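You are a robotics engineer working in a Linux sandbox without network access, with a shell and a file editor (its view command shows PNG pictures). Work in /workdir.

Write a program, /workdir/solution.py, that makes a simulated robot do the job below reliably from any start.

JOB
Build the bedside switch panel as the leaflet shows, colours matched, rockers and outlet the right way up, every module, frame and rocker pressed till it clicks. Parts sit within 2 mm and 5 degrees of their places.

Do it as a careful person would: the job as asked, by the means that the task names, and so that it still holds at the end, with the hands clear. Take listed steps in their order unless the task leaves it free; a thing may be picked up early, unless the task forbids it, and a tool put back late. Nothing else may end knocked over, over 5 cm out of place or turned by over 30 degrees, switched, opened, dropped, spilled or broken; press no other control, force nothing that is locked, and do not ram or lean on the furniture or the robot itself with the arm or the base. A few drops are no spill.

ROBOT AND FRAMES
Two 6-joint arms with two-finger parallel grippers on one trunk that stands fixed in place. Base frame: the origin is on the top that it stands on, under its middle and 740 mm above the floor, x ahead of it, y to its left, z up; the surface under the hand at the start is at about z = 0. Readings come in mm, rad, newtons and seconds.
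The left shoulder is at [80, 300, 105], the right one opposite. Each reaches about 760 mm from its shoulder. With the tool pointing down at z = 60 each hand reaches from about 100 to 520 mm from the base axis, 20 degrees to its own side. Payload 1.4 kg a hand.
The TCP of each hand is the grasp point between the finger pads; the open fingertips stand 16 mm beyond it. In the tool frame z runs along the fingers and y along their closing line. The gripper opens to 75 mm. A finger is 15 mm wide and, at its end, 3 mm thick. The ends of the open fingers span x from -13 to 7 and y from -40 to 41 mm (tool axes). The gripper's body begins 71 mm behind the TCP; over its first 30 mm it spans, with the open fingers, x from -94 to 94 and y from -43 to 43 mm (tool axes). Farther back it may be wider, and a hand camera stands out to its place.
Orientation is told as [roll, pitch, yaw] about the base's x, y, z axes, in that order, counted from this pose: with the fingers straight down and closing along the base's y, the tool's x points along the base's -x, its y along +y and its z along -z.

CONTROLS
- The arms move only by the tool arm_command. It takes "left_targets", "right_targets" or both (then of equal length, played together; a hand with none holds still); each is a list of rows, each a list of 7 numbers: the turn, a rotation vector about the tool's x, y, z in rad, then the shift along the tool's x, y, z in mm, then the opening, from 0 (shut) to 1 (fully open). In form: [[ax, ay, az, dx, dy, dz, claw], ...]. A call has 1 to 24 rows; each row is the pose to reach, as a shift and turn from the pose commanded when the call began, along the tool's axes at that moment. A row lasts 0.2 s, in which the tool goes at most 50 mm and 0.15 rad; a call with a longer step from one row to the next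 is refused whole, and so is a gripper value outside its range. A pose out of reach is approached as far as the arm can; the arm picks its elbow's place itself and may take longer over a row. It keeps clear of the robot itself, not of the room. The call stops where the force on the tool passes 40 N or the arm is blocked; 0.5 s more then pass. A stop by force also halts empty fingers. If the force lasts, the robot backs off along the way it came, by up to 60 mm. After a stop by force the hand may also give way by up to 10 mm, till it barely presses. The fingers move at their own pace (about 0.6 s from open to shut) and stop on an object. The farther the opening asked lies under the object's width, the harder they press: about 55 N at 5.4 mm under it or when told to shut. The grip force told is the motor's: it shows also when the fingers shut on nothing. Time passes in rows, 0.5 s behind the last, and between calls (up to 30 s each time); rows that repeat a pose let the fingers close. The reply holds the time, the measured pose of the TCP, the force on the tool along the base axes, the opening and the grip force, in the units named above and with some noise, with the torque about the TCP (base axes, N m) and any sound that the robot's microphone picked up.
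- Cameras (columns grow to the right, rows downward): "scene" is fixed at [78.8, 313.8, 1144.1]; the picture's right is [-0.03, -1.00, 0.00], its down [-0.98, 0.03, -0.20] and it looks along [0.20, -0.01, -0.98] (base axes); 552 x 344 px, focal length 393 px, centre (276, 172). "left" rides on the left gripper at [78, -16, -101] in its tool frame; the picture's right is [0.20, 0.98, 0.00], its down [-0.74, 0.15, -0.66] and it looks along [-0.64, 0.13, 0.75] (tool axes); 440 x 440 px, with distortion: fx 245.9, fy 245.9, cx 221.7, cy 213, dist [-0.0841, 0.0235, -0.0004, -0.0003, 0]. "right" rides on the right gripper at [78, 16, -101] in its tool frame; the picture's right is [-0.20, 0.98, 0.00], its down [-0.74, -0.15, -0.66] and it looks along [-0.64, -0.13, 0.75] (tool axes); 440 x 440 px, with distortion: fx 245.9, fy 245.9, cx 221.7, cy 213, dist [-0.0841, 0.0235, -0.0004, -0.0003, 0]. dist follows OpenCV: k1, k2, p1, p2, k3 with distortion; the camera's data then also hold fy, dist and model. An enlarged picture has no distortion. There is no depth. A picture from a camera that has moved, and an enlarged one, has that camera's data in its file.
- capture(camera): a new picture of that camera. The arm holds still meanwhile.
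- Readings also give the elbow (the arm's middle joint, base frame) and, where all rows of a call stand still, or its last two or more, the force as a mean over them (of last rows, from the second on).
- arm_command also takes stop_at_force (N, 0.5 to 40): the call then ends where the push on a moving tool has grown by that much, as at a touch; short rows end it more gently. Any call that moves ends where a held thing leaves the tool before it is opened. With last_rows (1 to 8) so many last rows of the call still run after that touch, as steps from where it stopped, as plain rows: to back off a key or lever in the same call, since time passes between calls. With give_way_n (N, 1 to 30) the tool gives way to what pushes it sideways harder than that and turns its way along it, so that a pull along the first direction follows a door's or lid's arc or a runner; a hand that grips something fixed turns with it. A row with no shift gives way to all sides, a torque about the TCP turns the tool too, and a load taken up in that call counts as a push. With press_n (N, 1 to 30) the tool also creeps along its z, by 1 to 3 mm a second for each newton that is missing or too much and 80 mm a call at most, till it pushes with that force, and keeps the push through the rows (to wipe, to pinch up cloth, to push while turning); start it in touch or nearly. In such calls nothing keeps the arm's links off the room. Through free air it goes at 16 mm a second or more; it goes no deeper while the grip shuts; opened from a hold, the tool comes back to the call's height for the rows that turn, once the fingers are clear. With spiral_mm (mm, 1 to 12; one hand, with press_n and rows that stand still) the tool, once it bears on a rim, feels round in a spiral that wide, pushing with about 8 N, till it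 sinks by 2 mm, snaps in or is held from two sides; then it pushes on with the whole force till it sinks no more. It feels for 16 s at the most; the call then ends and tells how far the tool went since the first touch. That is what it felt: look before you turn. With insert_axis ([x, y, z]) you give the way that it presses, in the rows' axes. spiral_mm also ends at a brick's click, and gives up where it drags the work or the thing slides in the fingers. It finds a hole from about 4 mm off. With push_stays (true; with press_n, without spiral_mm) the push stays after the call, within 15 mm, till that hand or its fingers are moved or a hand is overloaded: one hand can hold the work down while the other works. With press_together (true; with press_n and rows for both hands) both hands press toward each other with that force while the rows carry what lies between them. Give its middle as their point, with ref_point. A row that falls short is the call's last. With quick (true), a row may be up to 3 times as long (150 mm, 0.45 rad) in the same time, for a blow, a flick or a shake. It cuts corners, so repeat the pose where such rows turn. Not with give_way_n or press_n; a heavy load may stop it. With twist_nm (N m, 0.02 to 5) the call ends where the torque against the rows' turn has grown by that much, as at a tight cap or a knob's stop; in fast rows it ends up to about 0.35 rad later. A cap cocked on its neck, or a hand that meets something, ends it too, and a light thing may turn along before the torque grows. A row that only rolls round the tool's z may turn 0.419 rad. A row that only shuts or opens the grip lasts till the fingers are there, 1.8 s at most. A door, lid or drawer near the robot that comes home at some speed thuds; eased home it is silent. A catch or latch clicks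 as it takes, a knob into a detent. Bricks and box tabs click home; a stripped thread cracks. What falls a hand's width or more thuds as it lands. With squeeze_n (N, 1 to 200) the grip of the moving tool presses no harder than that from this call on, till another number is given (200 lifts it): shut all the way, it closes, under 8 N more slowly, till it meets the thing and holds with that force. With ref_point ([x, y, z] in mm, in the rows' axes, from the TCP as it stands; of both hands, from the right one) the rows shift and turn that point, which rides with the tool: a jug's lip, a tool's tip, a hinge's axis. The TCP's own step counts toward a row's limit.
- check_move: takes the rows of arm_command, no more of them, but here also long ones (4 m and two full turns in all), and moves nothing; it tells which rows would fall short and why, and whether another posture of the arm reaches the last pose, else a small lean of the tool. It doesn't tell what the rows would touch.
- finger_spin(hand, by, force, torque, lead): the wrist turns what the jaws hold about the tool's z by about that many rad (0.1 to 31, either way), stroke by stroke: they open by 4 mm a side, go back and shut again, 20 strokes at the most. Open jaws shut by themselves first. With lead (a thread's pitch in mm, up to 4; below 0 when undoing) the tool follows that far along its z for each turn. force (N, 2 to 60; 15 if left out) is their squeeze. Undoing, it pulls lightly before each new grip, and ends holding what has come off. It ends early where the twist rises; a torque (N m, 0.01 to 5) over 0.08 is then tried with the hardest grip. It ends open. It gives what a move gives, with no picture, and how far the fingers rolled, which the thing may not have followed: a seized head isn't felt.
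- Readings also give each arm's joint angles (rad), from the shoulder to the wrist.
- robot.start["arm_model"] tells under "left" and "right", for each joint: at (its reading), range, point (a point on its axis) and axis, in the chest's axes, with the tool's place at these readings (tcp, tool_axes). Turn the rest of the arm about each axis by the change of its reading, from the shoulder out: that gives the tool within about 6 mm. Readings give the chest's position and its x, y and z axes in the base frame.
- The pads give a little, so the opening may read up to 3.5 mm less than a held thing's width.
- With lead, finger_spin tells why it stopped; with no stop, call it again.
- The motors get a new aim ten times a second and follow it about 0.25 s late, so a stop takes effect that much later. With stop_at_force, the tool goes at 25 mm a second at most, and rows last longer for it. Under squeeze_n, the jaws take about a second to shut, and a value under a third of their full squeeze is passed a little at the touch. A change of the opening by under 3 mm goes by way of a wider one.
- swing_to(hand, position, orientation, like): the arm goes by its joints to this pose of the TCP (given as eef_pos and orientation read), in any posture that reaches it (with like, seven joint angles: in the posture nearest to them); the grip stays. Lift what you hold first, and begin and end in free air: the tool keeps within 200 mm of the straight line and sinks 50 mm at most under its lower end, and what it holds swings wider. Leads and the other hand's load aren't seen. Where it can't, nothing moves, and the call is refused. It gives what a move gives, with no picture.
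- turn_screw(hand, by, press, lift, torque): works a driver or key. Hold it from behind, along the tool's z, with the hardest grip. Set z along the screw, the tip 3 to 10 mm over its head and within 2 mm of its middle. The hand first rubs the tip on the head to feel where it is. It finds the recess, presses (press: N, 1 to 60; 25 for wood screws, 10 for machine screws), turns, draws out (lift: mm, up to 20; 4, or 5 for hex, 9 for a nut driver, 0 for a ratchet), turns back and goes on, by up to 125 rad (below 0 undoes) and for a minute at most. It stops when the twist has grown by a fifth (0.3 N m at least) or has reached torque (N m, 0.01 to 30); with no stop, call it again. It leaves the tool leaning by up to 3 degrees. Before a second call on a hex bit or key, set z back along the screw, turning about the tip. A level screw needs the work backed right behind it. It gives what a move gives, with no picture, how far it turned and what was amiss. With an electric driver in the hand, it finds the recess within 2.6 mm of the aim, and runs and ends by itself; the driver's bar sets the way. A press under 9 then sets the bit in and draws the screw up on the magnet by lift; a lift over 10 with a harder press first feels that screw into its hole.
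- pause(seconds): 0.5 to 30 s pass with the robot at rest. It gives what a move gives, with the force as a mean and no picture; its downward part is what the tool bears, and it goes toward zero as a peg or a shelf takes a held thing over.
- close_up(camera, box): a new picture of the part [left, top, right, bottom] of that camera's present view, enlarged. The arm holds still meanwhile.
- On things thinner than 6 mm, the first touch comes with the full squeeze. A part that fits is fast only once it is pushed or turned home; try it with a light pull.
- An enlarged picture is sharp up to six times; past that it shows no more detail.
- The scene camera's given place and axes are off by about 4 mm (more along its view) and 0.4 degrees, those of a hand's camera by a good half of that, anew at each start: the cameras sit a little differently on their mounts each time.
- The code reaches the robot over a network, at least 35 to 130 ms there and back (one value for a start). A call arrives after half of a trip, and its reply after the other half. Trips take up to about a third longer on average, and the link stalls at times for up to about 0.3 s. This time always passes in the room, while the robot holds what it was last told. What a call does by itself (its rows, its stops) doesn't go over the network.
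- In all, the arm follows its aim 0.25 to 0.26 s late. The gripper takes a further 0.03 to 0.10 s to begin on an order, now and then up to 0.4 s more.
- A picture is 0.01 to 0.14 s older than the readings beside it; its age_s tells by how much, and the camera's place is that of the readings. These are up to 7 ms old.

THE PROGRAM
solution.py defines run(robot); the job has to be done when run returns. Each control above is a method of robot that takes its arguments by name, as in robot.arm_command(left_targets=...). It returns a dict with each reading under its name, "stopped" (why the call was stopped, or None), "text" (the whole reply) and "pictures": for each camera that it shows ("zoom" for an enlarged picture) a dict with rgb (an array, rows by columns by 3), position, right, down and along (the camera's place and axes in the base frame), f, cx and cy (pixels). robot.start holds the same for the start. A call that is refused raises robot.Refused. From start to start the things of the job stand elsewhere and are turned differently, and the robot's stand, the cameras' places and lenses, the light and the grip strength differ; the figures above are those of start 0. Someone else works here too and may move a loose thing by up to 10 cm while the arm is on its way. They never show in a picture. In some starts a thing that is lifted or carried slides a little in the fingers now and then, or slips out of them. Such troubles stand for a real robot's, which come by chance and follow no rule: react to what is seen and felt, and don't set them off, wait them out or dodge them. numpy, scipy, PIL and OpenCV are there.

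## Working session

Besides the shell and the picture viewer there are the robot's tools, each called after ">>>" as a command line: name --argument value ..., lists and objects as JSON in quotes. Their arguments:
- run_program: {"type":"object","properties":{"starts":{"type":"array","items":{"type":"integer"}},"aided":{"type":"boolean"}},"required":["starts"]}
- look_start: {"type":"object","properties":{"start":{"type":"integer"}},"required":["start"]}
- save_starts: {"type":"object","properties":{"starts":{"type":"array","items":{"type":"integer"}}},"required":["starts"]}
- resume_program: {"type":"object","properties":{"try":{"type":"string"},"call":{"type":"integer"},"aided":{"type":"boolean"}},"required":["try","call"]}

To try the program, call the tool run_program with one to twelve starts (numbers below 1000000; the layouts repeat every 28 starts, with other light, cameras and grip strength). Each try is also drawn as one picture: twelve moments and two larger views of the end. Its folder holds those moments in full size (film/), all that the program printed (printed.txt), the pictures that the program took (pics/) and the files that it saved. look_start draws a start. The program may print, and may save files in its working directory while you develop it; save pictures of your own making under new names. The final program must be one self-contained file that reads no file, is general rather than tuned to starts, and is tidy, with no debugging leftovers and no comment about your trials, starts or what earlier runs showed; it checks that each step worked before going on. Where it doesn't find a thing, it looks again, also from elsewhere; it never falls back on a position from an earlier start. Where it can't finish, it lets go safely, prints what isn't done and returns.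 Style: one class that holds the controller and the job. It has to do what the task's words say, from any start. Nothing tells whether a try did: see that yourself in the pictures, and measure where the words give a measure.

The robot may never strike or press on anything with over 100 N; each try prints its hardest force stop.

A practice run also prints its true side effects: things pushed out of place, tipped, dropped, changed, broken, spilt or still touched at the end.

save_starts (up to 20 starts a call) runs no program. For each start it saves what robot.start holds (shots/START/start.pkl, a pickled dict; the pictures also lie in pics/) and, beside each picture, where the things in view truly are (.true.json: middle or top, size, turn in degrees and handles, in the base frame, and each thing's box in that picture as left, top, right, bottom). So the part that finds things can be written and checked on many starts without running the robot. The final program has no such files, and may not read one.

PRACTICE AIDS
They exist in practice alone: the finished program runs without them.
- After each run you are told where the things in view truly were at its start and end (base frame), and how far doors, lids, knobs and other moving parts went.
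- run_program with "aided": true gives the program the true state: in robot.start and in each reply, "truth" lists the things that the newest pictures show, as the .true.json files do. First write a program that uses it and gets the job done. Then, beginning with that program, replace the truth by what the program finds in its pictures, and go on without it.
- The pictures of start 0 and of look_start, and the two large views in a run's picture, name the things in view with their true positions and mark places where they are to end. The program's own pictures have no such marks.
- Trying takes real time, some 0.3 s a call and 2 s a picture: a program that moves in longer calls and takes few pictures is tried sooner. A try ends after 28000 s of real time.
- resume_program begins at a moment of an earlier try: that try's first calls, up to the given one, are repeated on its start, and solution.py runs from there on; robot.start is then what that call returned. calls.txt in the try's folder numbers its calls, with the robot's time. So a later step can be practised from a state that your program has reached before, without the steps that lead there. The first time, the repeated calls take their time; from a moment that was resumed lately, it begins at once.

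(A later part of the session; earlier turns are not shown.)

```bash
cd /workdir && cat src/p1.py src/p2.py
```

```text
"""Builds the bedside switch panel: six modules, four cover frames, five rockers.

Lengths are in mm, angles in rad, forces in N. A pose is a 4 x 4 matrix in the base frame. A part's
own frame has its origin in the middle of its underside, y toward the panel's upper edge and z up.
"""
import re
from contextlib import suppress
from functools import lru_cache
from itertools import product
from types import SimpleNamespace as Record

import cv2
import numpy as np
from numpy.linalg import inv, norm
from scipy.linalg import block_diag
from scipy.spatial import ConvexHull, KDTree
from scipy.spatial.transform import Rotation

# ---------------------------------------------------------------------------------------- geometry

QUARTER = np.pi / 2
UP = np.array([0.0, 0.0, 1.0])


def rx(a):
    c, s = np.cos(a), np.sin(a)
    return np.array([[1, 0, 0], [0, c, -s], [0, s, c]])


def ry(a):
    c, s = np.cos(a), np.sin(a)
    return np.array([[c, 0, s], [0, 1, 0], [-s, 0, c]])


def rz(a):
    c, s = np.cos(a), np.sin(a)
    return np.array([[c, -s, 0], [s, c, 0], [0, 0, 1]])


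def unit(a):
    return a / np.maximum(norm(a, axis=-1, keepdims=True), 1e-9)


def pose(turn=None, place=(0, 0, 0)):
    T = np.eye(4)
    T[:3, 3] = place
    if turn is not None:
        T[:3, :3] = turn
    return T


def flat(x, y, yaw=0.0, z=0.0):
    """The pose of something that stands upright."""
    return pose(rz(yaw), (x, y, z))


def yaw_of(T):
    return np.arctan2(T[1, 0] - T[0, 1], T[0, 0] + T[1, 1])


def lean_of(T):
    """The angle between a pose's z axis and the vertical, up or down."""
    return np.arccos(min(abs(T[2, 2]), 1))


def lifted(T, height):
    return pose(place=height * UP) @ T


def apply(T, points):
    return np.asarray(points, float) @ T[:3, :3].T + T[:3, 3]


def nudge(T, step):
    """T shifted by step[:3] and turned about its origin by step[3:], both in the outer frame."""
    return pose(Rotation.from_rotvec(step[3:]).as_matrix() @ T[:3, :3], T[:3, 3] + step[:3])


def gap(A, B):
    """The step that nudges A onto B."""
    return np.r_[B[:3, 3] - A[:3, 3], Rotation.from_matrix(B[:3, :3] @ A[:3, :3].T).as_rotvec()]


def spread(T, shift, turn, pivot=None):
    """Covariance of a step of T: deviations along and about T's own axes, turning about pivot."""
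    K = np.kron(np.eye(2), T[:3, :3])
    if pivot is not None:
        K[:3, 3:] = np.cross(T[:3, :3].T, T[:3, 3] - pivot).T
    return K @ np.diag(np.r_[np.ones(3) * shift, np.ones(3) * turn] ** 2) @ K.T


# -------------------------------------------------------------------------------------- kinematics

HANDS = ("left", "right")
SIDE = {"left": 1, "right": -1}
ROOT = {hand: np.array([60.0, 300.0 * SIDE[hand], 105.0]) for hand in HANDS}
DOWN = np.diag([-1.0, 1.0, -1.0])
UPPER_ARM, FOREARM, WRIST = 264.0, np.array([245.0, 0.0, 60.0]), 74.0
TOOL = np.array([44.0, 0.0, 166.3])
LOWEST = np.array([-2.58, -1.535, 0.035 - QUARTER, -1.535 - QUARTER, -1.535, -2.059])
HIGHEST = np.array([2.58, 2.059, 3.054 - QUARTER, 1.535 - QUARTER, 1.535, 2.059])
STIFFNESS = np.array([80.0, 80.0, 80.0, 10.0, 10.0, 10.0]) * 1000  # N mm / rad
STRAIGHT = np.arctan2(FOREARM[2], FOREARM[0]) - QUARTER  # the elbow's angle when stretched
OPEN = 75.0
TIP = np.array([[-3.7, 0.0, 15.5], [6.8, 0.0, 15.5]])  # the corners of a fingertip
PAD = np.array([0.5, 0.0, 12.0])  # the point between the fingers by which parts are held


def chain(hand, q, shift=0.0):
    """Forward kinematics: a point on each joint's axis, the axes, and the tool's pose."""
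    yaw = rz(q[0])
    upper, fore, wrist = (yaw @ ry(a) for a in np.cumsum(q[1:4]))
    tool = wrist @ rx(q[4]) @ rz(q[5]) @ DOWN
    links = [ROOT[hand] + shift, 20 * yaw[:, 0], UPPER_ARM * upper[:, 2], fore @ FOREARM,
             -WRIST * wrist[:, 2], np.zeros(3)]
    points = np.cumsum(links, axis=0)
    axes = np.array([UP, yaw[:, 1], yaw[:, 1], yaw[:, 1], wrist[:, 0], -tool[:, 2]])
    return Record(points=points, axes=axes, tool=pose(tool, points[5] + tool @ TOOL))


def solve(hand, T):
    """Inverse kinematics with the elbow up; None where the pose is too far away."""
    w = T[:3, 3] - T[:3, :3] @ TOOL - ROOT[hand]
    yaw = np.arctan2(w[1], w[0])
    M = rz(-yaw) @ T[:3, :3] @ DOWN
    pitch = np.arctan2(M[0, 2], M[2, 2])
    r, z = np.hypot(w[0], w[1]) - 20 + WRIST * np.sin(pitch), w[2] + WRIST * np.cos(pitch)
    c = (UPPER_ARM ** 2 + r * r + z * z - FOREARM @ FOREARM) / (2 * UPPER_ARM * np.hypot(r, z))
    if abs(c) > 1:
        return None
    shoulder = QUARTER - np.arctan2(z, r) - np.arccos(c)
    fore = STRAIGHT + QUARTER - np.arctan2(z - UPPER_ARM * np.cos(shoulder),
                                           r - UPPER_ARM * np.sin(shoulder))
    return np.array([yaw, shoulder, fore - shoulder, pitch - fore,
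                     np.arcsin(np.clip(-M[1, 2], -1, 1)), np.arctan2(M[1, 0], M[1, 1])])


def slack(q):
    """How far the nearest joint is from its end, or the elbow from being too straight."""
    return -1.0 if q is None else min((q - LOWEST).min(), (HIGHEST - q).min(), q[2] - STRAIGHT - 0.2)


def yielding(hand, q, point):
    """How far the joints' aim must lie beyond q for the tool to bear down on a point with one newton."""
    arm = chain(hand, q)
    return -np.cross(arm.axes, point - arm.points)[:, 2] / STIFFNESS


def gravity_load(hand, q):
    """The arm's own weight on its shoulder and elbow, in N m, less that of a middling posture."""
    arm = chain(hand, q)
    p = arm.points
    centres = np.array([(p[1] + p[2]) / 2, (p[2] + p[3]) / 2, (p[3] + p[4]) / 2, p[4],
                        p[4] + 70 * arm.tool[:3, 2]])
    weights = np.array([1.2, 1.0, 0.45, 0.4, 0.8]) * 9.81e-3
    out = rz(q[0])[:, 0]
    return np.array([weights @ (centres - p[1]) @ out - 7.0, weights[1:] @ (centres[1:] - p[2]) @ out - 5.0])


def sensitivity(hand, q, point):
    """How six joint offsets, two compliances and a shift of the whole arm move what it holds at a point."""
    arm = chain(hand, q)
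    J = np.c_[np.cross(arm.axes, point - arm.points), arm.axes].T
    return np.c_[J, J[:, 1:3] * gravity_load(hand, q), np.eye(6, 3)]


def arm_doubt(hand):
    """The covariance of these errors. Amid the work they leave the TCP within millimetres of its reading."""
    T = pose(DOWN, (400, ROOT[hand][1], 110))
    K = np.diag(np.r_[np.radians([1.5, 1.3, 1.3, 3.0, 3.0, 3.0, 0.1, 0.2]), 3, 3, 3])
    K[8:, :8] = -sensitivity(hand, solve(hand, T), T[:3, 3])[:3, :8] @ K[:8, :8]
    return K @ K.T


def finger_edges(width):
    """Cross-sections of both fingers in the tool frame, from the tip to the root."""
    rows = [(13.4, -3.7, 0.0, 6.8, 1.7), (2.0, -14.5, 0.0, 6.9, 3.9), (-13.9, -29.1, 0.8, 6.8, 6.8),
            (-42.0, -53.7, 2.4, 7.2, 18.3), (-64.0, -72.0, 2.4, 7.2, 28.0)]
    return np.array([[[(x, side * (width / 2 + y), z) for x, y in
                       ((far, inner), (near, inner), (near, outer), (far, outer))]
                      for z, far, inner, near, outer in rows] for side in (-1, 1)])


@lru_cache(maxsize=None)
def hand_balls(hand, width):
    """Balls (x, y, z, radius) in the tool frame that outline the gripper and its camera."""
    rings = finger_edges(width)[:, :4]
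    fingers = np.concatenate([rings, (rings[:, 1:] + rings[:, :-1]) / 2], axis=1)[:, :, 2:].reshape(-1, 3)
    balls = [(*p, 2) for p in fingers]
    for side in (-1, 1):
        balls += [(x, side * (width / 2 + 16), -54, 11) for x in (-83, -55, -27, 0)]
        balls += [(x, side * 35, -72, 11) for x in (-83, -40, 0)]
    return np.array(balls + [(-44, 0, -105, 34), (88, -16 * SIDE[hand], -106, 20),
                             (45, -8 * SIDE[hand], -115, 8)], float)


def arm_balls(arm, tool_balls):
    """Balls that outline the wrist with what it carries, the base with the upper arm, and the forearm."""
    p, across, out = arm.points, arm.axes[3], arm.axes[4]
    around = np.arange(6) * np.pi / 3
    motor = p[4] + 82 * out + 25 * (np.outer(np.cos(around), across) + np.outer(np.sin(around), np.cross(out, across)))
    wrist = np.r_[np.c_[apply(arm.tool, tool_balls[:, :3]), tool_balls[:, 3]], np.c_[motor, np.full(6, 11)],
                  np.c_[[p[3], p[4], p[4] + 55 * out], np.full(3, 34)]]
    upper = np.c_[np.r_[np.linspace(p[0] - 90 * UP, p[0], 4), np.linspace(p[1], p[2], 8)], [42] * 4 + [62] + [42] * 7]
    return wrist, upper, np.c_[np.linspace(p[2], p[3], 8), np.full(8, 34)]


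def ball_distance(a, b):
    return (norm(a[:, None, :3] - b[:, :3], axis=2) - a[:, 3:] - b[:, 3]).min()


def block_distance(balls, T, size):
    """The least distance between balls and a block of this size that stands at pose T."""
    inside = np.abs(apply(inv(T), balls[:, :3]) - size[2] / 2 * UP) - np.asarray(size) / 2
    return (norm(np.maximum(inside, 0), axis=1) + np.minimum(inside.max(axis=1), 0) - balls[:, 3]).min()


# ------------------------------------------------------------------------------ shapes of the kit

COLOURS = {"wood": (128, 87, 50), "steel": (135, 130, 115), "base": (85, 28, 18),
           "cream": (195, 180, 135), "white": (200, 185, 155), "black": (28, 22, 16),
           "red": (175, 45, 32), "green": (62, 120, 55), "blue": (60, 90, 130),
           "yellow": (190, 135, 28), "grey": (92, 88, 76), "finger": (42, 36, 30)}
MATERIALS = list(COLOURS)
LOG_COLOURS = np.log(np.array(list(COLOURS.values())) + 8.0)

BOX_SIZE = (380.0, 120.0, 52.0)
PLATE = 52.0
GANGS = (-129.0, -43.0, 43.0, 129.0)
SLOTS = {"red": GANGS[0] - 11.4, "green": GANGS[0] + 11.4, "blue": GANGS[1] - 11.4,
         "yellow": GANGS[1] + 11.4, "grey": GANGS[2], "outlet": GANGS[3]}


def rect(x, y, width, length, turn=0.0):
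    corners = np.array([[-1, -1], [1, -1], [1, 1], [-1, 1]]) * [width / 2, length / 2]
    return corners @ rz(turn)[:2, :2].T + [x, y]


def prism(outline, bottom, top, colour, rounding=0.0):
    """A convex solid: its bounding planes and its edges. With top == bottom it is a print."""
    low = np.c_[outline, np.full(len(outline), bottom)]
    high = np.c_[outline, np.full(len(outline), max(top, bottom + 0.05))]
    after = np.roll(np.arange(len(low)), -1)
    normals = unit(np.cross(high[after] - high, UP))
    planes = np.r_[np.c_[normals, -(normals * high).sum(axis=1)],
                   [(0, 0, 1, -high[0, 2]), (0, 0, -1, bottom)]]
    edges = list(zip(high, high[after], normals + UP))
    if top > bottom:
        edges += zip(low, low[after], normals - UP)
        edges += zip(low[after], high[after], normals + normals[after])
    return Record(planes=planes, colour=MATERIALS.index(colour),
                  edges=[(a, b, -0.29 * rounding * out) for a, b, out in edges])


def convex(points, colour, edges=()):
    return Record(planes=np.unique(ConvexHull(points).equations.round(5), axis=0), corners=points,
                  colour=MATERIALS.index(colour), edges=[(a, b, np.zeros(3)) for a, b in edges])


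def shape(solids):
    """Solids packed for ray casting, with points along their edges one millimetre apart."""
    rows = [np.r_[a + t * unit(b - a), unit(b - a), inset] for solid in solids
            for a, b, inset in solid.edges for t in np.arange(1.2, norm(b - a) - 1.0)]
    rows = np.array(rows).reshape(-1, 9)
    return Record(planes=np.concatenate([s.planes for s in solids]),
                  counts=[len(s.planes) for s in solids], colours=np.array([s.colour for s in solids]),
                  points=rows[:, :3], tangents=rows[:, 3:6], insets=rows[:, 6:])


def joined(placed):
    """One shape from several (shape, pose) pairs."""
    def gather(pick):
        return np.concatenate([pick(m, T) for m, T in placed])
    return Record(planes=gather(lambda m, T: m.planes @ inv(T)), counts=gather(lambda m, T: m.counts),
                  colours=gather(lambda m, T: m.colours), points=gather(lambda m, T: apply(T, m.points)),
                  tangents=gather(lambda m, T: m.tangents @ T[:3, :3].T),
                  insets=gather(lambda m, T: m.insets @ T[:3, :3].T))


def cast(scene, origin, targets):
    """Depth, material and surface normal where rays toward the targets meet a shape."""
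    planes, first = scene.planes, np.r_[0, np.cumsum(scene.counts)[:-1]]
    slope = unit(targets - origin) @ planes[:, :3].T
    slope[np.abs(slope) < 1e-9] = 1e-9
    t = -(planes[:, :3] @ origin + planes[:, 3]) / slope
    inward = np.where(slope < 0, t, -1e9)
    enter = np.maximum.reduceat(inward, first, axis=1)
    leave = np.minimum.reduceat(np.where(slope > 0, t, 1e9), first, axis=1)
    enter = np.where((enter < leave) & (enter > 0), enter, 1e6)
    depth = enter.min(axis=1)
    face = np.abs(inward - depth[:, None]).argmin(axis=1)
    return depth, np.where(depth < 1e6, scene.colours[enter.argmin(axis=1)], 0), planes[face, :3]


def skin(model, size, step, least=0.0):
    """A shape and a margin of table, seen from above: for each material its points and its weight."""
    x, y = (np.arange(step / 2, side / 2 + 8, step) for side in size[:2])
    grid = np.stack(np.meshgrid(np.r_[-x, x], np.r_[-y, y], 0), axis=-1).reshape(-1, 3)
    depth, materials, _ = cast(model, 1e5 * UP, grid)
    grid[:, 2] = np.where(materials > 0, 1e5 - depth, size[2] - 4)
    shares = np.bincount(materials) / len(grid)
    weights = np.minimum(shares, 0.1) * (shares > least)
    return [(material, grid[materials == material], weight / weights.sum())
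            for material, weight in enumerate(weights) if weight]


def surface(model, size):
    """Points spread evenly over the outside of a shape, from its middle, with their materials and normals."""
    middle, step, rows = size[2] / 2 * UP, max(size) / 12, []
    ticks = [(np.arange(count) + 0.5 - count / 2) * side / count for side in size for count in [round(side / step)]]
    for axis in np.r_[np.eye(3), -np.eye(3)]:
        grid = np.stack(np.meshgrid(*[[0] if a else t for a, t in zip(axis, ticks)]), axis=-1).reshape(-1, 3)
        depth, materials, normals = cast(model, 1e5 * axis, grid + middle)
        rows.append(np.c_[1e5 * axis + depth[:, None] * unit(grid + middle - 1e5 * axis) - middle,
                          normals, materials][materials > 0])
    rows = np.concatenate(rows)
    return Record(points=rows[:, :3], normals=rows[:, 3:6], materials=rows[:, 6].astype(int))


def box_shape():
    length, width, base, hole = 346.4, 88.2, 20.0, 40.5
    holes = [(x, 42.3 if x in GANGS else 19.7) for x in SLOTS.values()]
    cuts = [-length / 2] + [x + side * w / 2 for x, w in holes for side in (-1, 1)] + [length / 2]
    solids = [prism(rect(0, side * (width + hole) / 4, length, (width - hole) / 2), base, PLATE, "steel", 0.3)
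              for side in (-1, 1)]
    solids += [prism(rect((a + b) / 2, 0, b - a, hole), base, PLATE, "steel", 0.3)
               for a, b in zip(cuts[::2], cuts[1::2])]
    solids += [prism(rect(x, 0, w, hole), base, PLATE - 27, "steel") for x, w in holes]
    solids += [prism(rect(x, -31.5, 15.75, 8.75), PLATE, PLATE, colour)
               for colour, x in SLOTS.items() if colour in COLOURS]
    return shape(solids + [prism(rect(0, 0, 378.5, 119), 0, base, "base", 1.5),
                           prism(rect(0, -52, 101, 11.8), base, base, "cream")])


def module_shape(colour, width):
    return shape([prism(rect(0, 0, width - 4.3, 39.2), 0.3, 23.8, "black"),
                  prism(rect(0, 0, 0.994 * width, 44.8), 23.8, 32, colour, 0.6),
                  prism(rect(0, 0, 10.3, 24.3), 32, 35.6, "white", 0.7)])


def outlet_shape():
    slots = ((6.35, 11, 0), (-6.35, 11, 0), (0, -2, 0), (7, -13, 0.525), (-7, -13, -0.525))
    return shape([prism(rect(0, 0, 40.7, 39.1), 1, 24.4, "black"),
                  prism(rect(0, 0, 45.1, 45.1), 24.4, 37, "cream", 1.1)]
                 + [prism(rect(x, y, 2, 7, turn), 37, 37, "black") for x, y, turn in slots])


def frame_shape():
    outer, inner = rect(0, 0, 84, 84), rect(0, 0, 46, 46)
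    return shape([prism(np.array([outer[k - 1], outer[k], inner[k], inner[k - 1]]), 0, 12, "cream", 1.0)
                  for k in range(4)])


def rocker_shape(colour, width):
    return shape([prism(rect(0, 0, width, 44.9), 0, 9.25, "cream", 1.3),
                  prism(rect(0, 10, width - 3.15, 21.6), 9.4, 9.4, colour),
                  prism(rect(0, 0, 11.3, 24.8), -0.05, -0.05, "white")])


def hand_solids(width):
    """The gripper as convex solids in the tool frame; only the fingers' front parts have edges."""
    solids = [convex(np.array([(x, y, z) for x in (-80, 7) for y in (-44, 44) for z in (-64, -100)]), "finger")]
    for rings in finger_edges(width):
        for k, (a, b) in enumerate(zip(rings, rings[1:])):
            edges = [(a[0], b[0]), (a[2], b[2])] * (k < 3) + [(a[0], a[1]), (a[1], a[2])] * (k == 0)
            solids.append(convex(np.r_[a, b], "finger", edges))
    return solids


# grip: the height on a part at which the fingers take it; span: their distance when they press it.
KINDS = {"module": dict(grip=27.0, span=31.0), "frame": dict(grip=7.0, span=63.0), "rocker": dict(grip=5.4, span=22.0)}
# A part's turn when it lies on each of its faces, and the flips that it takes from there to stand upright.
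STANCES = np.array([np.eye(3), ry(QUARTER), ry(-QUARTER), rx(QUARTER), rx(-QUARTER), rx(np.pi)])
FLIPS = (0, 1, 1, 1, 1, 2)
TILTS = (0.0, 0.2, -0.2, 0.4, -0.4, 0.55, -0.55, 0.7, 0.85, -0.7)  # of the fingers, about their closing line
SKEWS = [(yaw, roll) for roll in (0, 0.25, -0.25) for yaw in (0, 0.25, -0.25, 0.5, -0.5, 0.8, -0.8)]


def finger_pose(turn, tilt, height, offset=0.0):
    """The tool over a part's middle, or beside it along the closing line, with its tips at this height."""
    R = rz(turn * QUARTER) @ ry(-tilt) @ DOWN
    x, y, _ = R @ ([0, offset, 0] - PAD)
    return pose(R, (x, y, height - (TIP @ R.T)[:, 2].min()))


def resting(part, R, x, y):
    """The pose of a part that touches the table with this turn, its middle over (x, y)."""
    return pose(R, (*((x, y) - R[:2] @ part.middle), -(part.corners @ R[2]).min()))


def levelled(part, T):
    """The pose nearest to T in which a part lies flat on one of its faces."""
    stance = max(part.stances, key=lambda stance: stance[2] @ T[2, :3])
    R = rz(yaw_of(T[:3, :3] @ stance.T)) @ stance
    return pose(R, apply(T, part.middle) - R @ part.middle)


def landings(part, grip):
    """How a part can be set down with the tool at pose grip on it, the fewest flips from upright first.

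    Where the hand would meet the table, the part is let go leaning a little and drops onto its face.
    """
    balls = hand_balls("left", OPEN)
    balls = balls[balls[:, 3] > 2]
    centres, options = apply(grip, balls[:, :3]), []
    for flips, stance in zip(FLIPS, part.stances):
        if abs(stance[2] @ grip[:3, 1]) < 0.45 and stance[2] @ grip[:3, 2] < -0.3:
            for lean in (0, 0.1, -0.1, 0.18, -0.18, 0.26, -0.26):
                R = stance @ Rotation.from_rotvec(lean * grip[:3, 1]).as_matrix()
                if (centres @ R[2] - balls[:, 3]).min() - (part.corners @ R[2]).min() > 7:
                    options.append(Record(flips=flips, stance=stance, turn=R))
                    break
    return options


def grasps(part):
    """The tool's poses on a part for each of its stances, with the flips that are left after setting it down."""
    found = []
    for stance, turn, tilt in product(part.stances, range(4), TILTS):
        closing = np.abs(rz(turn * QUARTER)[:, 1] @ stance)
        point = part.middle if closing[2] > 0.5 else part.grip * UP
        width, offsets = (19, (-32.5, 32.5)) if part.kind == "frame" else (round(closing @ part.size), (0,))
        for offset in offsets:
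            T = pose(stance.T, point) @ finger_pose(turn, tilt, -1.0, offset)
            found.append(Record(T=T, width=width, flips=min((way.flips for way in landings(part, T)), default=3)))
    return found


def make_part(name, kind, model, size, face, seat, turns, heights):
    """face: the height of the face that is pressed; seat: its pose in the box; turns: the quarter turns
    that leave it the same; heights: those above its seat at which it is clear of its neighbours (entry),
    under which it is past their rims (inside), and down to which it slides without force (low)."""
    part = Record(name=name, kind=kind, shape=model, size=size, face=face, seat=seat, turns=turns, **KINDS[kind],
                  **dict(zip(("entry", "inside", "low"), heights)), stances=STANCES[:1 if kind == "frame" else 6],
                  middle=size[2] / 2 * UP, corners=np.array(list(product((-0.5, 0.5), (-0.5, 0.5), (0, 1)))) * size,
                  skin=skin(model, size, 1.0 if name == "outlet" else 2.0), surface=surface(model, size),
                  pose=None, sighting=None, last_seen=None, tried=[], box=None, presses=0, placed=False, seated=False)
    part.grasps = grasps(part)
    return part


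def kit():
    """The parts in the leaflet's order."""
    switches = [(colour, 45.0 if x in GANGS else 22.0, x, colour in ("green", "yellow"))
                for colour, x in SLOTS.items() if colour != "outlet"]
    parts = [make_part(f"{colour} module", "module", module_shape(colour, width), (width, 45, 36), 32,
                       flat(x, 0, 0, PLATE - 24), (0, 2), (31 if second else 24, 18, 14.5))
             for colour, width, x, second in switches]
    parts += [make_part("outlet", "module", outlet_shape(), (45, 45, 37), 37,
                        flat(SLOTS["outlet"], 0, 0, PLATE - 24), (0,), (24, 18, 14.5))]
    parts += [make_part(f"frame {k + 1}", "frame", frame_shape(), (84, 84, 12), 12,
                        flat(x, 0, 0, PLATE), (0, 1, 2, 3), (13, 10.5, 7) if x == SLOTS["outlet"] else (13, 5.5, 2))
              for k, x in enumerate(GANGS)]
    parts += [make_part(f"{colour} rocker", "rocker", rocker_shape(colour, width), (width, 44, 10), 9.5,
                        flat(x, 0, 0, PLATE + 8), (0,), (10, 6.5, 0) if second else (4, 4.5, 0))
              for colour, width, x, second in switches]
    return parts
```

```bash
cd /workdir && cat tail.py around.sh build.sh stats.py; ls runs | tail -15
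```

```text
# ---- development logging (not part of the final program)
import pickle, time, traceback, os, sys
np.set_printoptions(precision=2, suppress=True, linewidth=200)
NAMES={'red switch module':'red module','green switch module':'green module','blue switch module':'blue module','yellow switch module':'yellow module','grey switch module':'grey module','outlet module':'outlet','do-not-disturb rocker':'red rocker','make-up-room rocker':'green rocker','bed lamp rocker':'blue rocker','desk lamp rocker':'yellow rocker','master rocker':'grey rocker','switch box':'box'}
class Dev: f=None; b=None; truth={}; frames=[]; views=[]; calls=0; t=0; fits=[]; depth=0; t0=time.time()
def log(*a):
    Dev.f.write('%4d %5.0f '%(Dev.calls,Dev.t)+'  '*Dev.depth+' '.join(str(x) for x in a)+'\n'); Dev.f.flush()
def note_truth(r):
    if r.get('truth'):
        fr=[t for t in r['truth'] if t['name']=='cover frame']
        Dev.frames=fr or Dev.frames
        for t in r['truth']:
            if t['name'] in NAMES: Dev.truth[NAMES[t['name']]]=t
def vs_truth(name,T):
    if T is None: return 'None'
    t=Dev.truth.get(name)
    if name.startswith('frame') and Dev.frames: t=min(Dev.frames,key=lambda t:norm(np.array(t['centre'][:2])-T[:2,3]))
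    s='(%.0f %.0f %.0f %.0fdeg up %.2f)'%(*T[:3,3],np.degrees(yaw_of(T)),T[2,2])
    T=T@pose(place=(0,0,6 if name.startswith('frame') else 5 if 'rocker' in name else 18))
    if t:
        m=90 if name.startswith('frame') else 180 if 'module' in name else 360
        s+=' err %.1f %.1f %.1fdeg foot %.0f tilt %s'%(*(T[:2,3]-t['centre'][:2]),(np.degrees(yaw_of(T))-t['yaw']+m/2)%m-m/2,t['foot_top_z'][0],t['tilt'])
    return s
class Spy:
    def __init__(s,r): s.r=r; s.start=r.start; s.Refused=r.Refused; note_truth(r.start)
    def __getattr__(s,n):
        def call(**k):
            Dev.calls+=1
            try: r=getattr(s.r,n)(**k)
            except s.Refused as e: log('REFUSED',n,e); raise
            Dev.t=r.get('t',Dev.t); note_truth(r)
            odd={a:b for a,b in r.items() if not a.startswith(('left_','right_','chest')) and 'joints allow' not in a and 'of its own' not in a and a not in ('t','text','pictures','truth','taken','head pan, tilt','stops so far') and b is not None and not (n=='check_move' and 'short' not in r['text'])}
            if odd: log('!',n,str(odd)[:400])
            return r
        return call
_fit,_likeness=fit,likeness
def fit(view,model,guess,cov,others=(),front=None,**k):
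    r=_fit(view,model,guess,cov,others,front,**k); g=gap(guess,r.T)
    log('fit v%d n%d score %.2f len %.0f step'%(getattr(view,'no',-1),len(model.points),r.score,r.length),g[:3].round(1),np.degrees(g[3:]).round(1))
    if hasattr(view,'no'): Dev.views[view.no]['fits'].append(dict(T=r.T,guess=guess,cov=cov,n=len(model.points),score=r.score,pixels=getattr(r,'pixels',[]),found=getattr(r,'found',[]),covariance=r.covariance,tool=view.tool,eye=view.T.copy()))
    return r
def likeness(view,part,T):
    r=_likeness(view,part,T); log('likeness',part.name,'%.2f'%r); return r
def brief(x):
    if isinstance(x,np.ndarray): return '(%.0f %.0f %.0f)'%tuple(x[:3,3]) if x.shape==(4,4) else str(x.round(2))
    if isinstance(x,Record): return getattr(x,'name','v%s'%getattr(x,'no',''))
    return str(x) if isinstance(x,(str,int,float,bool,type(None))) else '.'
def wrap(name,after=None,enter=True):
    f=getattr(PanelBuilder,name,None)
    if f is None: return
    def g(self,*a,**k):
        if enter: log(name,*map(brief,a)); Dev.depth+=1
        try: r=f(self,*a,**k)
        except Exception as e:
            if enter: log('raised',repr(e)[:200])
            raise
        finally:
            if enter: Dev.depth-=1
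        if after: after(self,r,*a,**k)
        return r
    setattr(PanelBuilder,name,g)
def a_look(b,v,hand,*a,**k):
    v.no=len(Dev.views); arm=b.arms[hand]
    Dev.views.append(dict(no=v.no,call=Dev.calls,hand=hand,q=b.posture(hand),w=b.width(hand),rgb=v.rgb.astype(np.uint8),f=v.f,centre=v.centre,k=v.k,T=v.T.copy(),mount=v.mount.copy(),tool=v.tool,fits=[],truth=dict(Dev.truth),frames=list(Dev.frames),state=b.state.copy(),doubt=b.doubt.copy(),load=arm.load and arm.load.name,held=getattr(arm,'held',None),seated=[p.name for p in b.parts if p.seated]))
    d=Dev.views[-1]; cv2.imwrite('view%03d.png'%v.no,d.pop('rgb')[...,::-1])
    log('look v%d'%v.no,hand,'f %.0f'%v.f)
def a_settle(b,r,hand,T,*a,**k):
    g=gap(T,b.tool(hand)); log('settled miss',g[:3].round(1),np.degrees(g[3:]).round(1))
def a_stroke(b,r,hand,T,h,f,p,*a,**k):
    g=gap(T,b.tool(hand)); log('stroke to h %.1f F %.1f: at'%(np.ravel(h)[-1],np.ravel(f)[-1]),g[:3].round(1),np.degrees(g[3:]).round(1),'force',b.reply[hand+'_contact_force'],'w',b.width(hand))
def a_load(b,r,hand,*a,**k):
    arm=b.arms[hand]; g=gap(inv(arm.load.tried[-1].grasp.T),arm.held); log('held off',g[:3].round(1),np.degrees(g[3:]).round(1))
wrap('look',a_look,False); wrap('settle',a_settle,False); wrap('stroke',a_stroke,False); wrap('sight_load',a_load,False)
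wrap('learn',lambda b,r,*a:log('box',vs_truth('box',b.box),'errs',np.degrees(b.state[ERRORS[b.active]][:8]).round(1),b.state[ERRORS[b.active]][8:].round()),False)
wrap('recognise',lambda b,r,v,p,*a,**k:log('recognise',p.name,r and '%.2f'%r.merit,vs_truth(p.name,r and r.seen)),False)
wrap('note',lambda b,r,s:log('note',s.part.name,'%.2f'%s.merit,vs_truth(s.part.name,s.part.pose)),False)
wrap('measure_mount',lambda b,r,h:log('mount',b.arms[h].shift),False)
wrap('grip',lambda b,r,h,o:log('grip',o,'->',b.width(h)),False)
wrap('travel',lambda b,r,h,q,*a,**k:log('travelled',h,q.round(2),b.tool(h)[:3,3].round()),False)
wrap('best_way',lambda b,r,ways,T,bl,*a:a or r and log('way',r.hand,'z',r.grip[:3,2],'y',r.grip[:3,1],'at',r.grip[:3,3].round(),'open',r.opening,'effort %.1f rest %.1f'%(r.effort,r.rest)),False)
for n in ('survey','take','put_down','insert','press','line_up','finish','lose','resync','inspect','search','hunt','deliver','approach','free_spot','scan'): wrap(n)
_run=run
def run(robot):
    Dev.f=open('dev.txt','w')
    try: _run(Spy(robot))
    except Exception: log(traceback.format_exc()); print(traceback.format_exc()[-600:])
    finally:
        log('real time %.0f cpu %.0f'%(time.time()-Dev.t0,time.process_time())); pickle.dump(Dev.views,open('views.pkl','wb'))
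#!/bin/bash
# around.sh run pattern before after [nth]
d=$(ls -d runs/$1* | tail -1); grep -Ev "${X:-likeness}" $d/dev.txt > /tmp/x.txt; n=$(grep -n "$2" /tmp/x.txt | sed -n "${5:-1}p" | cut -d: -f1); sed -n "$((n-$3)),$((n+$4))p" /tmp/x.txt | cut -c1-${W:-150}
#!/bin/bash
# build.sh [dev tail ...] : solution.py = src parts + tails
cd /workdir
cat src/p1.py src/p2.py src/p3.py src/p4.py $(ls src/p5.py src/p6.py 2>/dev/null) > core.py
cat core.py "$@" > solution.py
import re,sys,glob,collections,numpy as np
np.set_printoptions(precision=1,suppress=True,linewidth=170)
S=collections.defaultdict(list)
for f in sorted(glob.glob(f'runs/{sys.argv[1]}*/dev.txt')):
    kind=None; n=0; L=open(f).read().split('\n')
    for i,l in enumerate(L):
        m=re.search(r' take (.*)',l)
        if m: name=m[1]; kind='module' if 'module' in name or 'outlet' in name else 'frame' if 'frame' in name else 'rocker'
        if ' insert ' in l: n=0
        if ' line_up ' in l:
            n+=1
            if n>1: print(f[5:-8],l[:12],name,'line_up no',n)
        m=re.search(r'held off \[(.*)\] \[(.*)\]',l)
        if m: S['held '+kind].append(np.array((m[1]+' '+m[2]).split(),float))
        m=re.search(r'stroke to h (\S+) F (\S+): at \[(.*?)\]',l)
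        if m and m[2] in('3.0','22.0','30.0','24.0'): S['stroke %s h%s F%s'%(kind,m[1],m[2])].append(np.array(m[3].split(),float))
        m=re.search(r'recognise .* (\d\.\d\d) .*err (\S+) (\S+) (\S+)deg',l)
        if m and kind: S['hover '+kind].append(np.array([10*float(m[1]),*m.groups()[1:]],float))
        if '!' in l and "{'heard': 'snap'}" not in l and 'stops so far' not in l: print(f[5:-8],l[:150])
for k in sorted(S):
    a=np.array(S[k]); print(k,len(a),'mean',a.mean(0),'min',a.min(0),'max',a.max(0))
026_start65
026_start66
026_start67
027_start68
027_start69
027_start70
027_start71
027_start72
027_start73
027_start74
027_start75
027_start76
027_start77
027_start78
027_start79
```

```bash
cd /workdir && X='likeness|fit v|look v' W=190 ./around.sh 027_start78 'take grey rocker' 25 95
```

```text
 562  1378   grip 0 -> 43.5
 562  1378   lose yellow rocker [172.05   7.33   6.58]
 563  1380   stroke to h 24.0 F 0.0: at [ 0.3  0.2 22.3] [ 0.2  0.1 -0.1] force [1.4, -0.5, -0.3] w 43.5
 564  1380   held off [-0.1 -0.3 -0.8] [ 0.1 -0.4  0.2]
 564  1380 deliver left
 564  1380   insert left (-32 0 60)
 567  1388     travelled left [-0.94  0.42 -0.19 -0.25  0.03 -0.65] [293.  40. 108.]
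 568  1388     held off [ 0.3 -0.1 -0.1] [-0.1  0.2  0.3]
 568  1388     box (294 10 0 -90deg up 1.00) err 4.0 0.1 -0.1deg foot 0 tilt 0 errs [ 0.9 -0.2 -0.5  2.  -1.5  0.3  0.   0.3] [ 7. -1. -6.]
 568  1388     line_up left (-32 0 60) (294 10 0)
 570  1399       settled miss [-0.3  0.5 -0.5] [ 0.1  0.  -0. ]
 571  1399       held off [-0.1 -0.   0.4] [-0.1  0.3  0.2]
 572  1405       settled miss [-0.1  0.   0.8] [-0.1 -0.  -0.2]
 573  1405       held off [0.2 0.1 0.3] [-0.3  0.4  0.2]
 575  1416       settled miss [-0.1  0.2  0.1] [-0.1  0.1 -0. ]
 576  1416       held off [ 0.5 -0.   0.4] [-0.1  0.4  0.2]
 577  1420     stroke to h 0.0 F 3.0: at [-0.6 -0.5 -0.1] [-0.2  0.2  0.1] force [-0.4, 0.9, 2.2] w 43.4
 578  1422     grip 52.0 -> 52.2
 579  1424     stroke to h 18.0 F 0.0: at [ 0.5  0.1 15.5] [ 0.2  0.  -0. ] force [-0.2, 0.0, -1.0] w 52.2
 579  1424 press yellow rocker 22
 579  1424   approach yellow rocker (293 10 0)
 581  1430   settled miss [ 0.3 -0.   0.2] [-0.1 -0.   0.1]
 582  1433   ! arm_command {'heard': 'snap'}
 582  1433   stroke to h 0.0 F 22.0: at [-1.2 -2.1 -3. ] [-0.2  0.7  0.2] force [0.9, -0.1, 19.1] w 22.1
 583  1435   stroke to h 16.0 F 0.0: at [ 0.1  0.2 14.3] [0.1 0.1 0.2] force [0.9, -0.4, -0.8] w 22.1
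 583  1435 take grey rocker
 583  1435   way right z [ 0.  0. -1.] y [-0. -1.  0.] at [-0. -0. 20.] open 64 effort 0.7 rest 0.7
 585  1440   travelled left [ 0.   -0.45 -0.7  -0.12  0.    0.  ] [226. 298. 470.]
 588  1446   travelled right [-0.01  0.6  -0.23 -0.39 -0.   -0.65] [ 448. -279.   45.]
 589  1446   recognise grey rocker 2.15 (446 -284 -3 144deg up 1.00) err -0.4 -3.2 0.7deg foot 0 tilt 0
 589  1446   note grey rocker 2.15 (445 -283 0 144deg up 1.00) err -1.4 -1.9 0.7deg foot 0 tilt 0
 590  1451   settled miss [ 0.1  0.1 -0.3] [-0.2 -0.2 -0. ]
 591  1454   stroke to h 0.0 F 0.8: at [ 0.9 -0.1  0.6] [-0.2 -0.1 -0. ] force [0.4, -0.1, 1.2] w 64.4
 592  1455   grip 0 -> 43.0
 592  1455   lose grey rocker [ 445.56 -284.17    2.19]
 593  1457   stroke to h 24.0 F 0.0: at [-1.2  0.2 20.4] [-0.2  0.3 -0. ] force [0.2, -0.1, -1.4] w 43.0
 594  1457   held off [-0.6 -1.7  0.9] [ 0.6  0.  -0.4]
 594  1457 deliver right
 594  1457   insert right (43 0 60)
 597  1465     travelled right [ 0.93  0.44 -0.21 -0.25  0.01  0.6 ] [293. -34.  99.]
 598  1465     held off [ 1.4 -2.5  1.7] [ 0.8  0.5 -0.4]
 598  1465     box (294 11 0 -90deg up 1.00) err 3.7 0.6 -0.1deg foot 0 tilt 0 errs [-0.3  0.1  0.5  0.3  0.   1.9  0.1  0.4] [ 3.  3. -1.]
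 598  1465     line_up right (43 0 60) (293 11 0)
 600  1476       settled miss [ 0.1 -0.2  0.3] [ 0.1 -0.1  0. ]
 601  1476       held off [ 1.  -2.3  1.1] [ 0.4  0.5 -0.3]
 602  1482       settled miss [-0.2 -0.1  0.3] [ 0.1 -0.1 -0. ]
 603  1482       held off [ 1.7 -2.2  0.8] [ 0.4  0.7 -0.1]
 605  1493       settled miss [-0.4  0.5 -0.1] [ 0.1 -0.1 -0.1]
 606  1493       held off [ 1.7 -2.2  0.7] [ 0.3  0.6 -0.2]
 607  1496     ! arm_command {'heard': 'snap, pop'}
 607  1496     stroke to h 0.0 F 3.0: at [ 0.2 -0.  -0.6] [0.2 0.  0. ] force [0.7, 0.4, 1.8] w 43.0
 608  1498     grip 51.5 -> 51.0
 609  1499     stroke to h 18.0 F 0.0: at [ 0.1 -0.2 14.8] [-0.3  0.3 -0. ] force [-0.1, 0.6, -1.3] w 51.0
 609  1499 press grey rocker 22
 609  1499   approach grey rocker (294 11 0)
 611  1506   settled miss [ 0.  -0.1  0. ] [ 0.1  0.2 -0.1]
 612  1509   stroke to h 0.0 F 22.0: at [-1.6  1.4 -3.8] [0.3 0.9 0. ] force [-0.8, 0.5, 19.8] w 22.0
 613  1511   stroke to h 16.0 F 0.0: at [-0.3 -0.2 14.9] [0.1 0.3 0.2] force [0.1, 0.4, 0.1] w 22.1
 613  1511 press grey rocker 30
 613  1511   approach grey rocker (294 11 0)
 614  1512   inspect right grey rocker
 615  1512     box (294 10 0 -90deg up 1.00) err 4.4 0.3 -0.1deg foot 0 tilt 0 errs [-0.3  0.1  0.5  0.3  0.   1.9  0.1  0.4] [ 3.  3. -1.]
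 615  1512     recognise grey rocker 1.73 (294 -34 62 -90deg up 1.00) err 5.2 -0.7 0.1deg foot 60 tilt 0
 615  1512     note grey rocker 1.73 None
 615  1512 press grey rocker 30
 615  1512   approach grey rocker (295 10 0)
 617  1519   settled miss [-0.2 -0.2  0.2] [-0.   0.1 -0. ]
 618  1522   stroke to h 0.0 F 30.0: at [-2.6  0.7 -5.4] [-0.1  1.1 -0.1] force [-0.5, -1.2, 25.7] w 22.0
 619  1524   stroke to h 16.0 F 0.0: at [-0.3  0.1 14.7] [-0.1  0.1  0.1] force [0.2, 0.3, -0.1] w 22.1
 619  1524 press grey rocker 30
 619  1524   approach grey rocker (294 10 0)
 620  1525   inspect right grey rocker
 621  1525     box (294 10 0 -90deg up 1.00) err 4.1 0.4 -0.1deg foot 0 tilt 0 errs [-0.3  0.1  0.4  0.3  0.   1.9  0.1  0.4] [ 3.  3. -1.]
 621  1525     recognise grey rocker 1.72 (293 -33 62 -90deg up 1.00) err 4.5 -0.4 0.2deg foot 60 tilt 0
 621  1525     note grey rocker 1.72 (293 -33 62 -90deg up 1.00) err 4.5 -0.4 0.2deg foot 60 tilt 0
 621  1525 take grey rocker
 621  1525   way right z [-0. -0. -1.] y [-1.  0.  0.] at [ 0.  0. 20.] open 65 effort 2.3 rest 0.3
 624  1530   travelled right [ 0.77  0.43 -0.21 -0.23 -0.   -0.79] [294. -33. 106.]
 625  1530   recognise grey rocker 2.25 (294 -36 59 -90deg up 1.00) err 5.3 -2.8 0.1deg foot 60 tilt 0
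 625  1530   note grey rocker 2.25 (294 -36 59 -90deg up 1.00) err 5.3 -2.8 0.1deg foot 60 tilt 0
 626  1536   settled miss [-0.3  0.5  0.4] [ 0.1  0.2 -0. ]
 627  1538   stroke to h 0.0 F 0.8: at [0.3 0.5 0.7] [ 0.4 -0.1 -0. ] force [0.0, 0.1, 0.3] w 64.5
 628  1540   grip 0 -> 43.5
 628  1540   lose grey rocker [294.31 -35.81  64.41]
 629  1542   stroke to h 24.0 F 0.0: at [ 1.   1.2 21.1] [ 0.4  0.2 -0. ] force [-0.4, 0.1, -0.3] w 43.5
 630  1542   held off [ 1.5 -2.2  0.6] [0.8 0.6 0.2]
 630  1542 deliver right
 630  1542   insert right (43 0 60)
 632  1544     travelled right [ 0.77  0.42 -0.18 -0.28  0.   -0.8 ] [296. -31. 104.]
 633  1544     held off [ 1.3 -1.7  1. ] [0.9 0.6 0.3]
 633  1544     box (294 9 0 -90deg up 1.00) err 3.6 -0.9 -0.1deg foot 0 tilt 0 errs [-0.3  0.1  0.5  0.3  0.   1.9  0.1  0.4] [ 3.  3. -1.]
 633  1544     line_up right (43 0 60) (293 8 -1)
 635  1555       settled miss [-0.1  0.6 12.8] [ 1.5 -0.5 -0. ]
 636  1555       held off [ 1.3 -1.7  0.9] [0.8 0.7 0.2]
 638  1566       settled miss [-0.7  1.2 13.2] [ 1.5 -0.5  0. ]
 639  1566       held off [ 1.6 -2.1  1. ] [0.8 0.9 0.1]
 641  1578       settled miss [-1.6  0.3 11.3] [ 1.3 -0.5  0.2]
 642  1578       held off [ 1.4 -2.1  0.4] [0.9 1.6 0.2]
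 644  1589       settled miss [-0.8  0.6  9.6] [ 1.1 -0.3  0.1]
 645  1589       held off [ 1.3 -2.1  0.4] [0.9 2.5 0.3]
 646  1590       ! arm_command {'stopped': 'stopped in row 3 (right hand): the force on the tool passed its limit at 41 N (the readings are from after the stop); the commanded pose is now th
 646  1590       raised RuntimeError('right arm: stopped in row 3 (right hand): the force on the tool passed its limit at 41 N (the readings are from after the stop); the commanded pose is n
 646  1590     raised RuntimeError('right arm: stopped in row 3 (right hand): the force on the tool passed its limit at 41 N (the readings are from after the stop); the commanded pose is now
 646  1590   raised RuntimeError('right arm: stopped in row 3 (right hand): the force on the tool passed its limit at 41 N (the readings are from after the stop); the commanded pose is now t
 646  1590 deliver right
 646  1590   insert right (43 0 60)
 646  1590     resync right
 649  1593     travelled right [ 0.78  0.39 -0.14 -0.31 -0.02 -0.8 ] [295. -32.  77.]
 650  1593     held off [ 1.1 -2.   0.4] [0.4 1.4 0.3]
 650  1593     box (293 8 0 -90deg up 1.00) err 3.3 -1.7 0.1deg foot 0 tilt 0 errs [-0.3 -0.   0.5  0.3  0.1  1.9  0.1  0.5] [ 3.  3. -1.]
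 650  1593     line_up right (43 0 60) (293 8 -3)
 652  1605       settled miss [  0.9   0.9 -10.6] [-0.8  0.   0. ]
 653  1605       held off [ 1.7 -2.4 -0.2] [ 0.3  1.7 -0.1]
 655  1616       settled miss [ 0.7  0.2 -8.9] [-0.7  0.3 -0.2]
 656  1616       held off [ 1.5 -1.9 -0.1] [0.4 1.8 0.1]
 658  1627       settled miss [ 0.8  0.  -8.7] [-0.7  0.3 -0.1]
 659  1627       held off [ 1.5 -2.3  0. ] [ 0.4  1.8 -0. ]
 660  1631     stroke to h 0.0 F 3.0: at [ 0.5 -0.2 -1. ] [-0.4  0.  -0.1] force [0.0, 0.8, 15.3] w 43.0
 661  1632     grip 52.0 -> 52.9
 662  1634     stroke to h 18.0 F 0.0: at [-0.  -0.9  0.5] [-1.4  0.6 -0.2] force [-1.7, -1.1, 2.2] w 52.4
 662  1634 press grey rocker 22
```

```bash
cd /workdir && python3 stats.py 027 | cut -c1-170 | tail -70
```

```text
027_start70  417  1006   ! check_move {'right hand would fall short': "row 1 (row 1: the arm would meet the robot's body; short by 6.0 mm and 0.0 rad; another pos
027_start70  418  1006   ! check_move {'right hand would fall short': "row 1 (row 1: the arm would meet the robot's body; short by 6.0 mm and 0.0 rad; another pos
027_start70  419  1006   ! check_move {'right hand would fall short': "row 1 (row 1: the arm would meet the robot's body; short by 6.0 mm and 0.0 rad; another pos
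027_start70  421  1012   ! arm_command {'right hand out of reach, approached as far as the arm can': "row 1 (row 1: the arm would meet the robot's body; short by 
027_start70  423  1012   ! check_move {'right hand would fall short': "row 1 (row 1: the arm would meet the robot's body; short by 6.0 mm and 0.0 rad; another pos
027_start70  424  1012   ! check_move {'right hand would fall short': "row 1 (row 1: the arm would meet the robot's body; short by 6.0 mm and 0.0 rad; another pos
027_start70  425  1012   ! check_move {'right hand would fall short': "row 1 (row 1: the arm would meet the robot's body; short by 6.0 mm and 0.0 rad; another pos
027_start70  426  1012   ! check_move {'right hand would fall short': "row 1 (row 1: the arm would meet the robot's body; short by 6.0 mm and 0.0 rad; another pos
027_start70  428  1014   ! arm_command {'right hand out of reach, approached as far as the arm can': "row 1 (row 1: the arm would meet the robot's body; short by 
027_start70  430  1014   ! check_move {'right hand would fall short': "row 1 (row 1: the arm would meet the robot's body; short by 6.0 mm and 0.0 rad; another pos
027_start70  431  1014   ! check_move {'right hand would fall short': "row 1 (row 1: the arm would meet the robot's body; short by 6.0 mm and 0.0 rad; another pos
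027_start70  432  1014   ! check_move {'right hand would fall short': "row 1 (row 1: the arm would meet the robot's body; short by 6.0 mm and 0.0 rad; another pos
027_start70  433  1014   ! check_move {'right hand would fall short': "row 1 (row 1: the arm would meet the robot's body; short by 6.0 mm and 0.0 rad; another pos
027_start70  435  1016   ! arm_command {'right hand out of reach, approached as far as the arm can': "row 1 (row 1: the arm would meet the robot's body; short by 
027_start70  437  1016   ! check_move {'right hand would fall short': "row 1 (row 1: the arm would meet the robot's body; short by 6.0 mm and 0.0 rad; another pos
027_start70  438  1016   ! check_move {'right hand would fall short': "row 1 (row 1: the arm would meet the robot's body; short by 6.0 mm and 0.0 rad; another pos
027_start70  439  1016   ! check_move {'right hand would fall short': "row 1 (row 1: the arm would meet the robot's body; short by 6.0 mm and 0.0 rad; another pos
027_start70  440  1016   ! check_move {'right hand would fall short': "row 1 (row 1: the arm would meet the robot's body; short by 6.0 mm and 0.0 rad; another pos
027_start70  442  1018   ! arm_command {'right hand out of reach, approached as far as the arm can': "row 1 (row 1: the arm would meet the robot's body; short by 
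027_start70  444  1018   ! check_move {'right hand would fall short': "row 1 (row 1: the arm would meet the robot's body; short by 6.0 mm and 0.0 rad; another pos
027_start70  445  1018   ! check_move {'right hand would fall short': "row 1 (row 1: the arm would meet the robot's body; short by 6.0 mm and 0.0 rad; another pos
027_start70  446  1018   ! check_move {'right hand would fall short': "row 1 (row 1: the arm would meet the robot's body; short by 6.0 mm and 0.0 rad; another pos
027_start70  447  1018   ! check_move {'right hand would fall short': "row 1 (row 1: the arm would meet the robot's body; short by 6.0 mm and 0.0 rad; another pos
027_start70  449  1020   ! arm_command {'right hand out of reach, approached as far as the arm can': "row 1 (row 1: the arm would meet the robot's body; short by 
027_start70  451  1020   ! check_move {'right hand would fall short': "row 1 (row 1: the arm would meet the robot's body; short by 6.0 mm and 0.0 rad; another pos
027_start70  452  1020   ! check_move {'right hand would fall short': "row 1 (row 1: the arm would meet the robot's body; short by 6.0 mm and 0.0 rad; another pos
027_start70  453  1020   ! check_move {'right hand would fall short': "row 1 (row 1: the arm would meet the robot's body; short by 6.0 mm and 0.0 rad; another pos
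027_start70  454  1020   ! check_move {'right hand would fall short': "row 1 (row 1: the arm would meet the robot's body; short by 6.0 mm and 0.0 rad; another pos
027_start70  456  1022   ! arm_command {'right hand out of reach, approached as far as the arm can': "row 1 (row 1: the arm would meet the robot's body; short by 
027_start70  458  1022   ! check_move {'right hand would fall short': "row 1 (row 1: the arm would meet the robot's body; short by 6.0 mm and 0.0 rad; another pos
027_start70  459  1022   ! check_move {'right hand would fall short': "row 1 (row 1: the arm would meet the robot's body; short by 6.0 mm and 0.0 rad; another pos
027_start70  460  1022   ! check_move {'right hand would fall short': "row 1 (row 1: the arm would meet the robot's body; short by 6.0 mm and 0.0 rad; another pos
027_start70  461  1022   ! check_move {'right hand would fall short': "row 1 (row 1: the arm would meet the robot's body; short by 6.0 mm and 0.0 rad; another pos
027_start70  463  1024   ! arm_command {'right hand out of reach, approached as far as the arm can': "row 1 (row 1: the arm would meet the robot's body; short by 
027_start71  372   905   green rocker line_up no 2
027_start71  376   916   green rocker line_up no 3
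027_start72  466  1128   ! arm_command {'heard': 'snap, pop'}
027_start73  509  1305     ! arm_command {'heard': 'snap, pop'}
027_start74  162   400     ! arm_command {'stopped': 'stopped in row 12 (left hand): the force on the tool passed its limit at 40 N (the readings are from after t
027_start74  165   404     ! arm_command {'heard': 'pop'}
027_start75  566  1436     ! arm_command {'heard': 'snap, pop'}
027_start76  220   577   ! arm_command {'stopped': 'stopped in row 6 (left hand): the held thing left the tool; the commanded pose is now the measured one', 'stop
027_start76  267   697   ! arm_command {'stopped': 'stopped in row 1 (left hand): the held thing left the tool; the commanded pose is now the measured one', 'stop
027_start76  462  1173     ! check_move {'right hand would fall short': "row 1, 2, 3, 4 (row 1: the arm would meet the robot's body; short by 14.0 mm and 0.0 rad;
027_start76  463  1173     ! check_move {'right hand would fall short': "row 1, 2, 3, 4 (row 1: the arm would meet the robot's body; short by 14.0 mm and 0.0 rad;
027_start76  464  1173     ! check_move {'right hand would fall short': "row 1, 2, 3, 4 (row 1: the arm would meet the robot's body; short by 14.0 mm and 0.0 rad;
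027_start76  465  1173     ! check_move {'right hand would fall short': "row 1, 2, 3, 4 (row 1: the arm would meet the robot's body; short by 14.0 mm and 0.0 rad;
027_start77  425  1036     ! arm_command {'heard': 'snap, pop'}
027_start78  607  1496     ! arm_command {'heard': 'snap, pop'}
027_start78  646  1590       ! arm_command {'stopped': 'stopped in row 3 (right hand): the force on the tool passed its limit at 41 N (the readings are from after
027_start78  718  1757   ! arm_command {'heard': 'thud'}
027_start78  762  1848   ! arm_command {'heard': 'pop, pop'}
027_start79  444  1059     ! arm_command {'heard': 'snap, pop'}
held frame 197 mean [ 0.3  0.3  0.8 -0.1  0.   0. ] min [-4.2 -2.5 -3.8 -8.3 -1.1 -0.4] max [ 2.5  2.3 21.3  1.   1.1  0.5]
held module 335 mean [-0.1  0.2  0.2  0.   0.3  0.2] min [-5.4 -2.4 -2.5 -3.5 -1.6 -0.5] max [16.5  1.6 12.5  1.6  9.9  7. ]
held rocker 284 mean [-0.1  0.   0.3  0.1  0.1  0.1] min [-14.6  -2.6  -4.1  -1.3  -4.8  -1.1] max [5.9 1.9 5.2 0.9 3.1 3.5]
hover frame 51 mean [19.4  0.6 -0.7  0. ] min [17.3 -2.2 -4.6 -0.8] max [23.7  3.   1.5  1.1]
hover module 101 mean [20.7 -0.3 -0.3 -0. ] min [16.3 -4.6 -5.6 -1.5] max [24.5  6.1  8.2  0.9]
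hover rocker 181 mean [ 17.8  84.3 182.3   4.7] min [  13.    -4.1   -5.9 -179.3] max [ 22.9 285.8 575.8 176.4]
stroke frame h0.0 F22.0 48 mean [-0.9 -1.  -2.4] min [-4.5 -4.3 -5. ] max [2.5 3.1 0.5]
stroke frame h2.0 F3.0 36 mean [-0.1 -0.4  1.2] min [-1.3 -1.2 -0.7] max [1.2 1.1 4.6]
stroke frame h7.0 F3.0 12 mean [-0.3 -0.3  5.5] min [-1.5 -1.2  3.7] max [0.7 0.9 7.2]
stroke module h-3.0 F3.0 18 mean [-0.3 -1.1  1.3] min [-2.1 -4.2 -2.4] max [1.5 1.2 5. ]
stroke module h0.0 F22.0 3 mean [-1.4  1.5 -0.9] min [-2.4 -0.6 -1.3] max [-0.4  3.1 -0.3]
stroke module h0.0 F24.0 72 mean [-1.4 -0.3 -2.8] min [-6.  -4.2 -6.5] max [1.3 4.2 0.4]
stroke module h14.5 F3.0 73 mean [-0.2 -0.1 13.9] min [-1.3 -1.5  8.6] max [ 1.1  1.4 17.1]
stroke rocker h-3.0 F3.0 35 mean [-0.7  0.6  1.6] min [-2.7 -4.2 -4.6] max [ 2.8  4.4 10.5]
stroke rocker h0.0 F22.0 99 mean [-1.8 -0.7 -3. ] min [-8.7 -6.2 -7.9] max [3.4 5.9 0.6]
stroke rocker h0.0 F3.0 61 mean [-0.2  0.1  0.6] min [-1.8 -1.5 -1. ] max [1.5 1.3 8.2]
stroke rocker h0.0 F30.0 8 mean [-2.5 -1.  -5.8] min [-7.9 -4.4 -7.3] max [ 0.1  3.2 -3.5]
```

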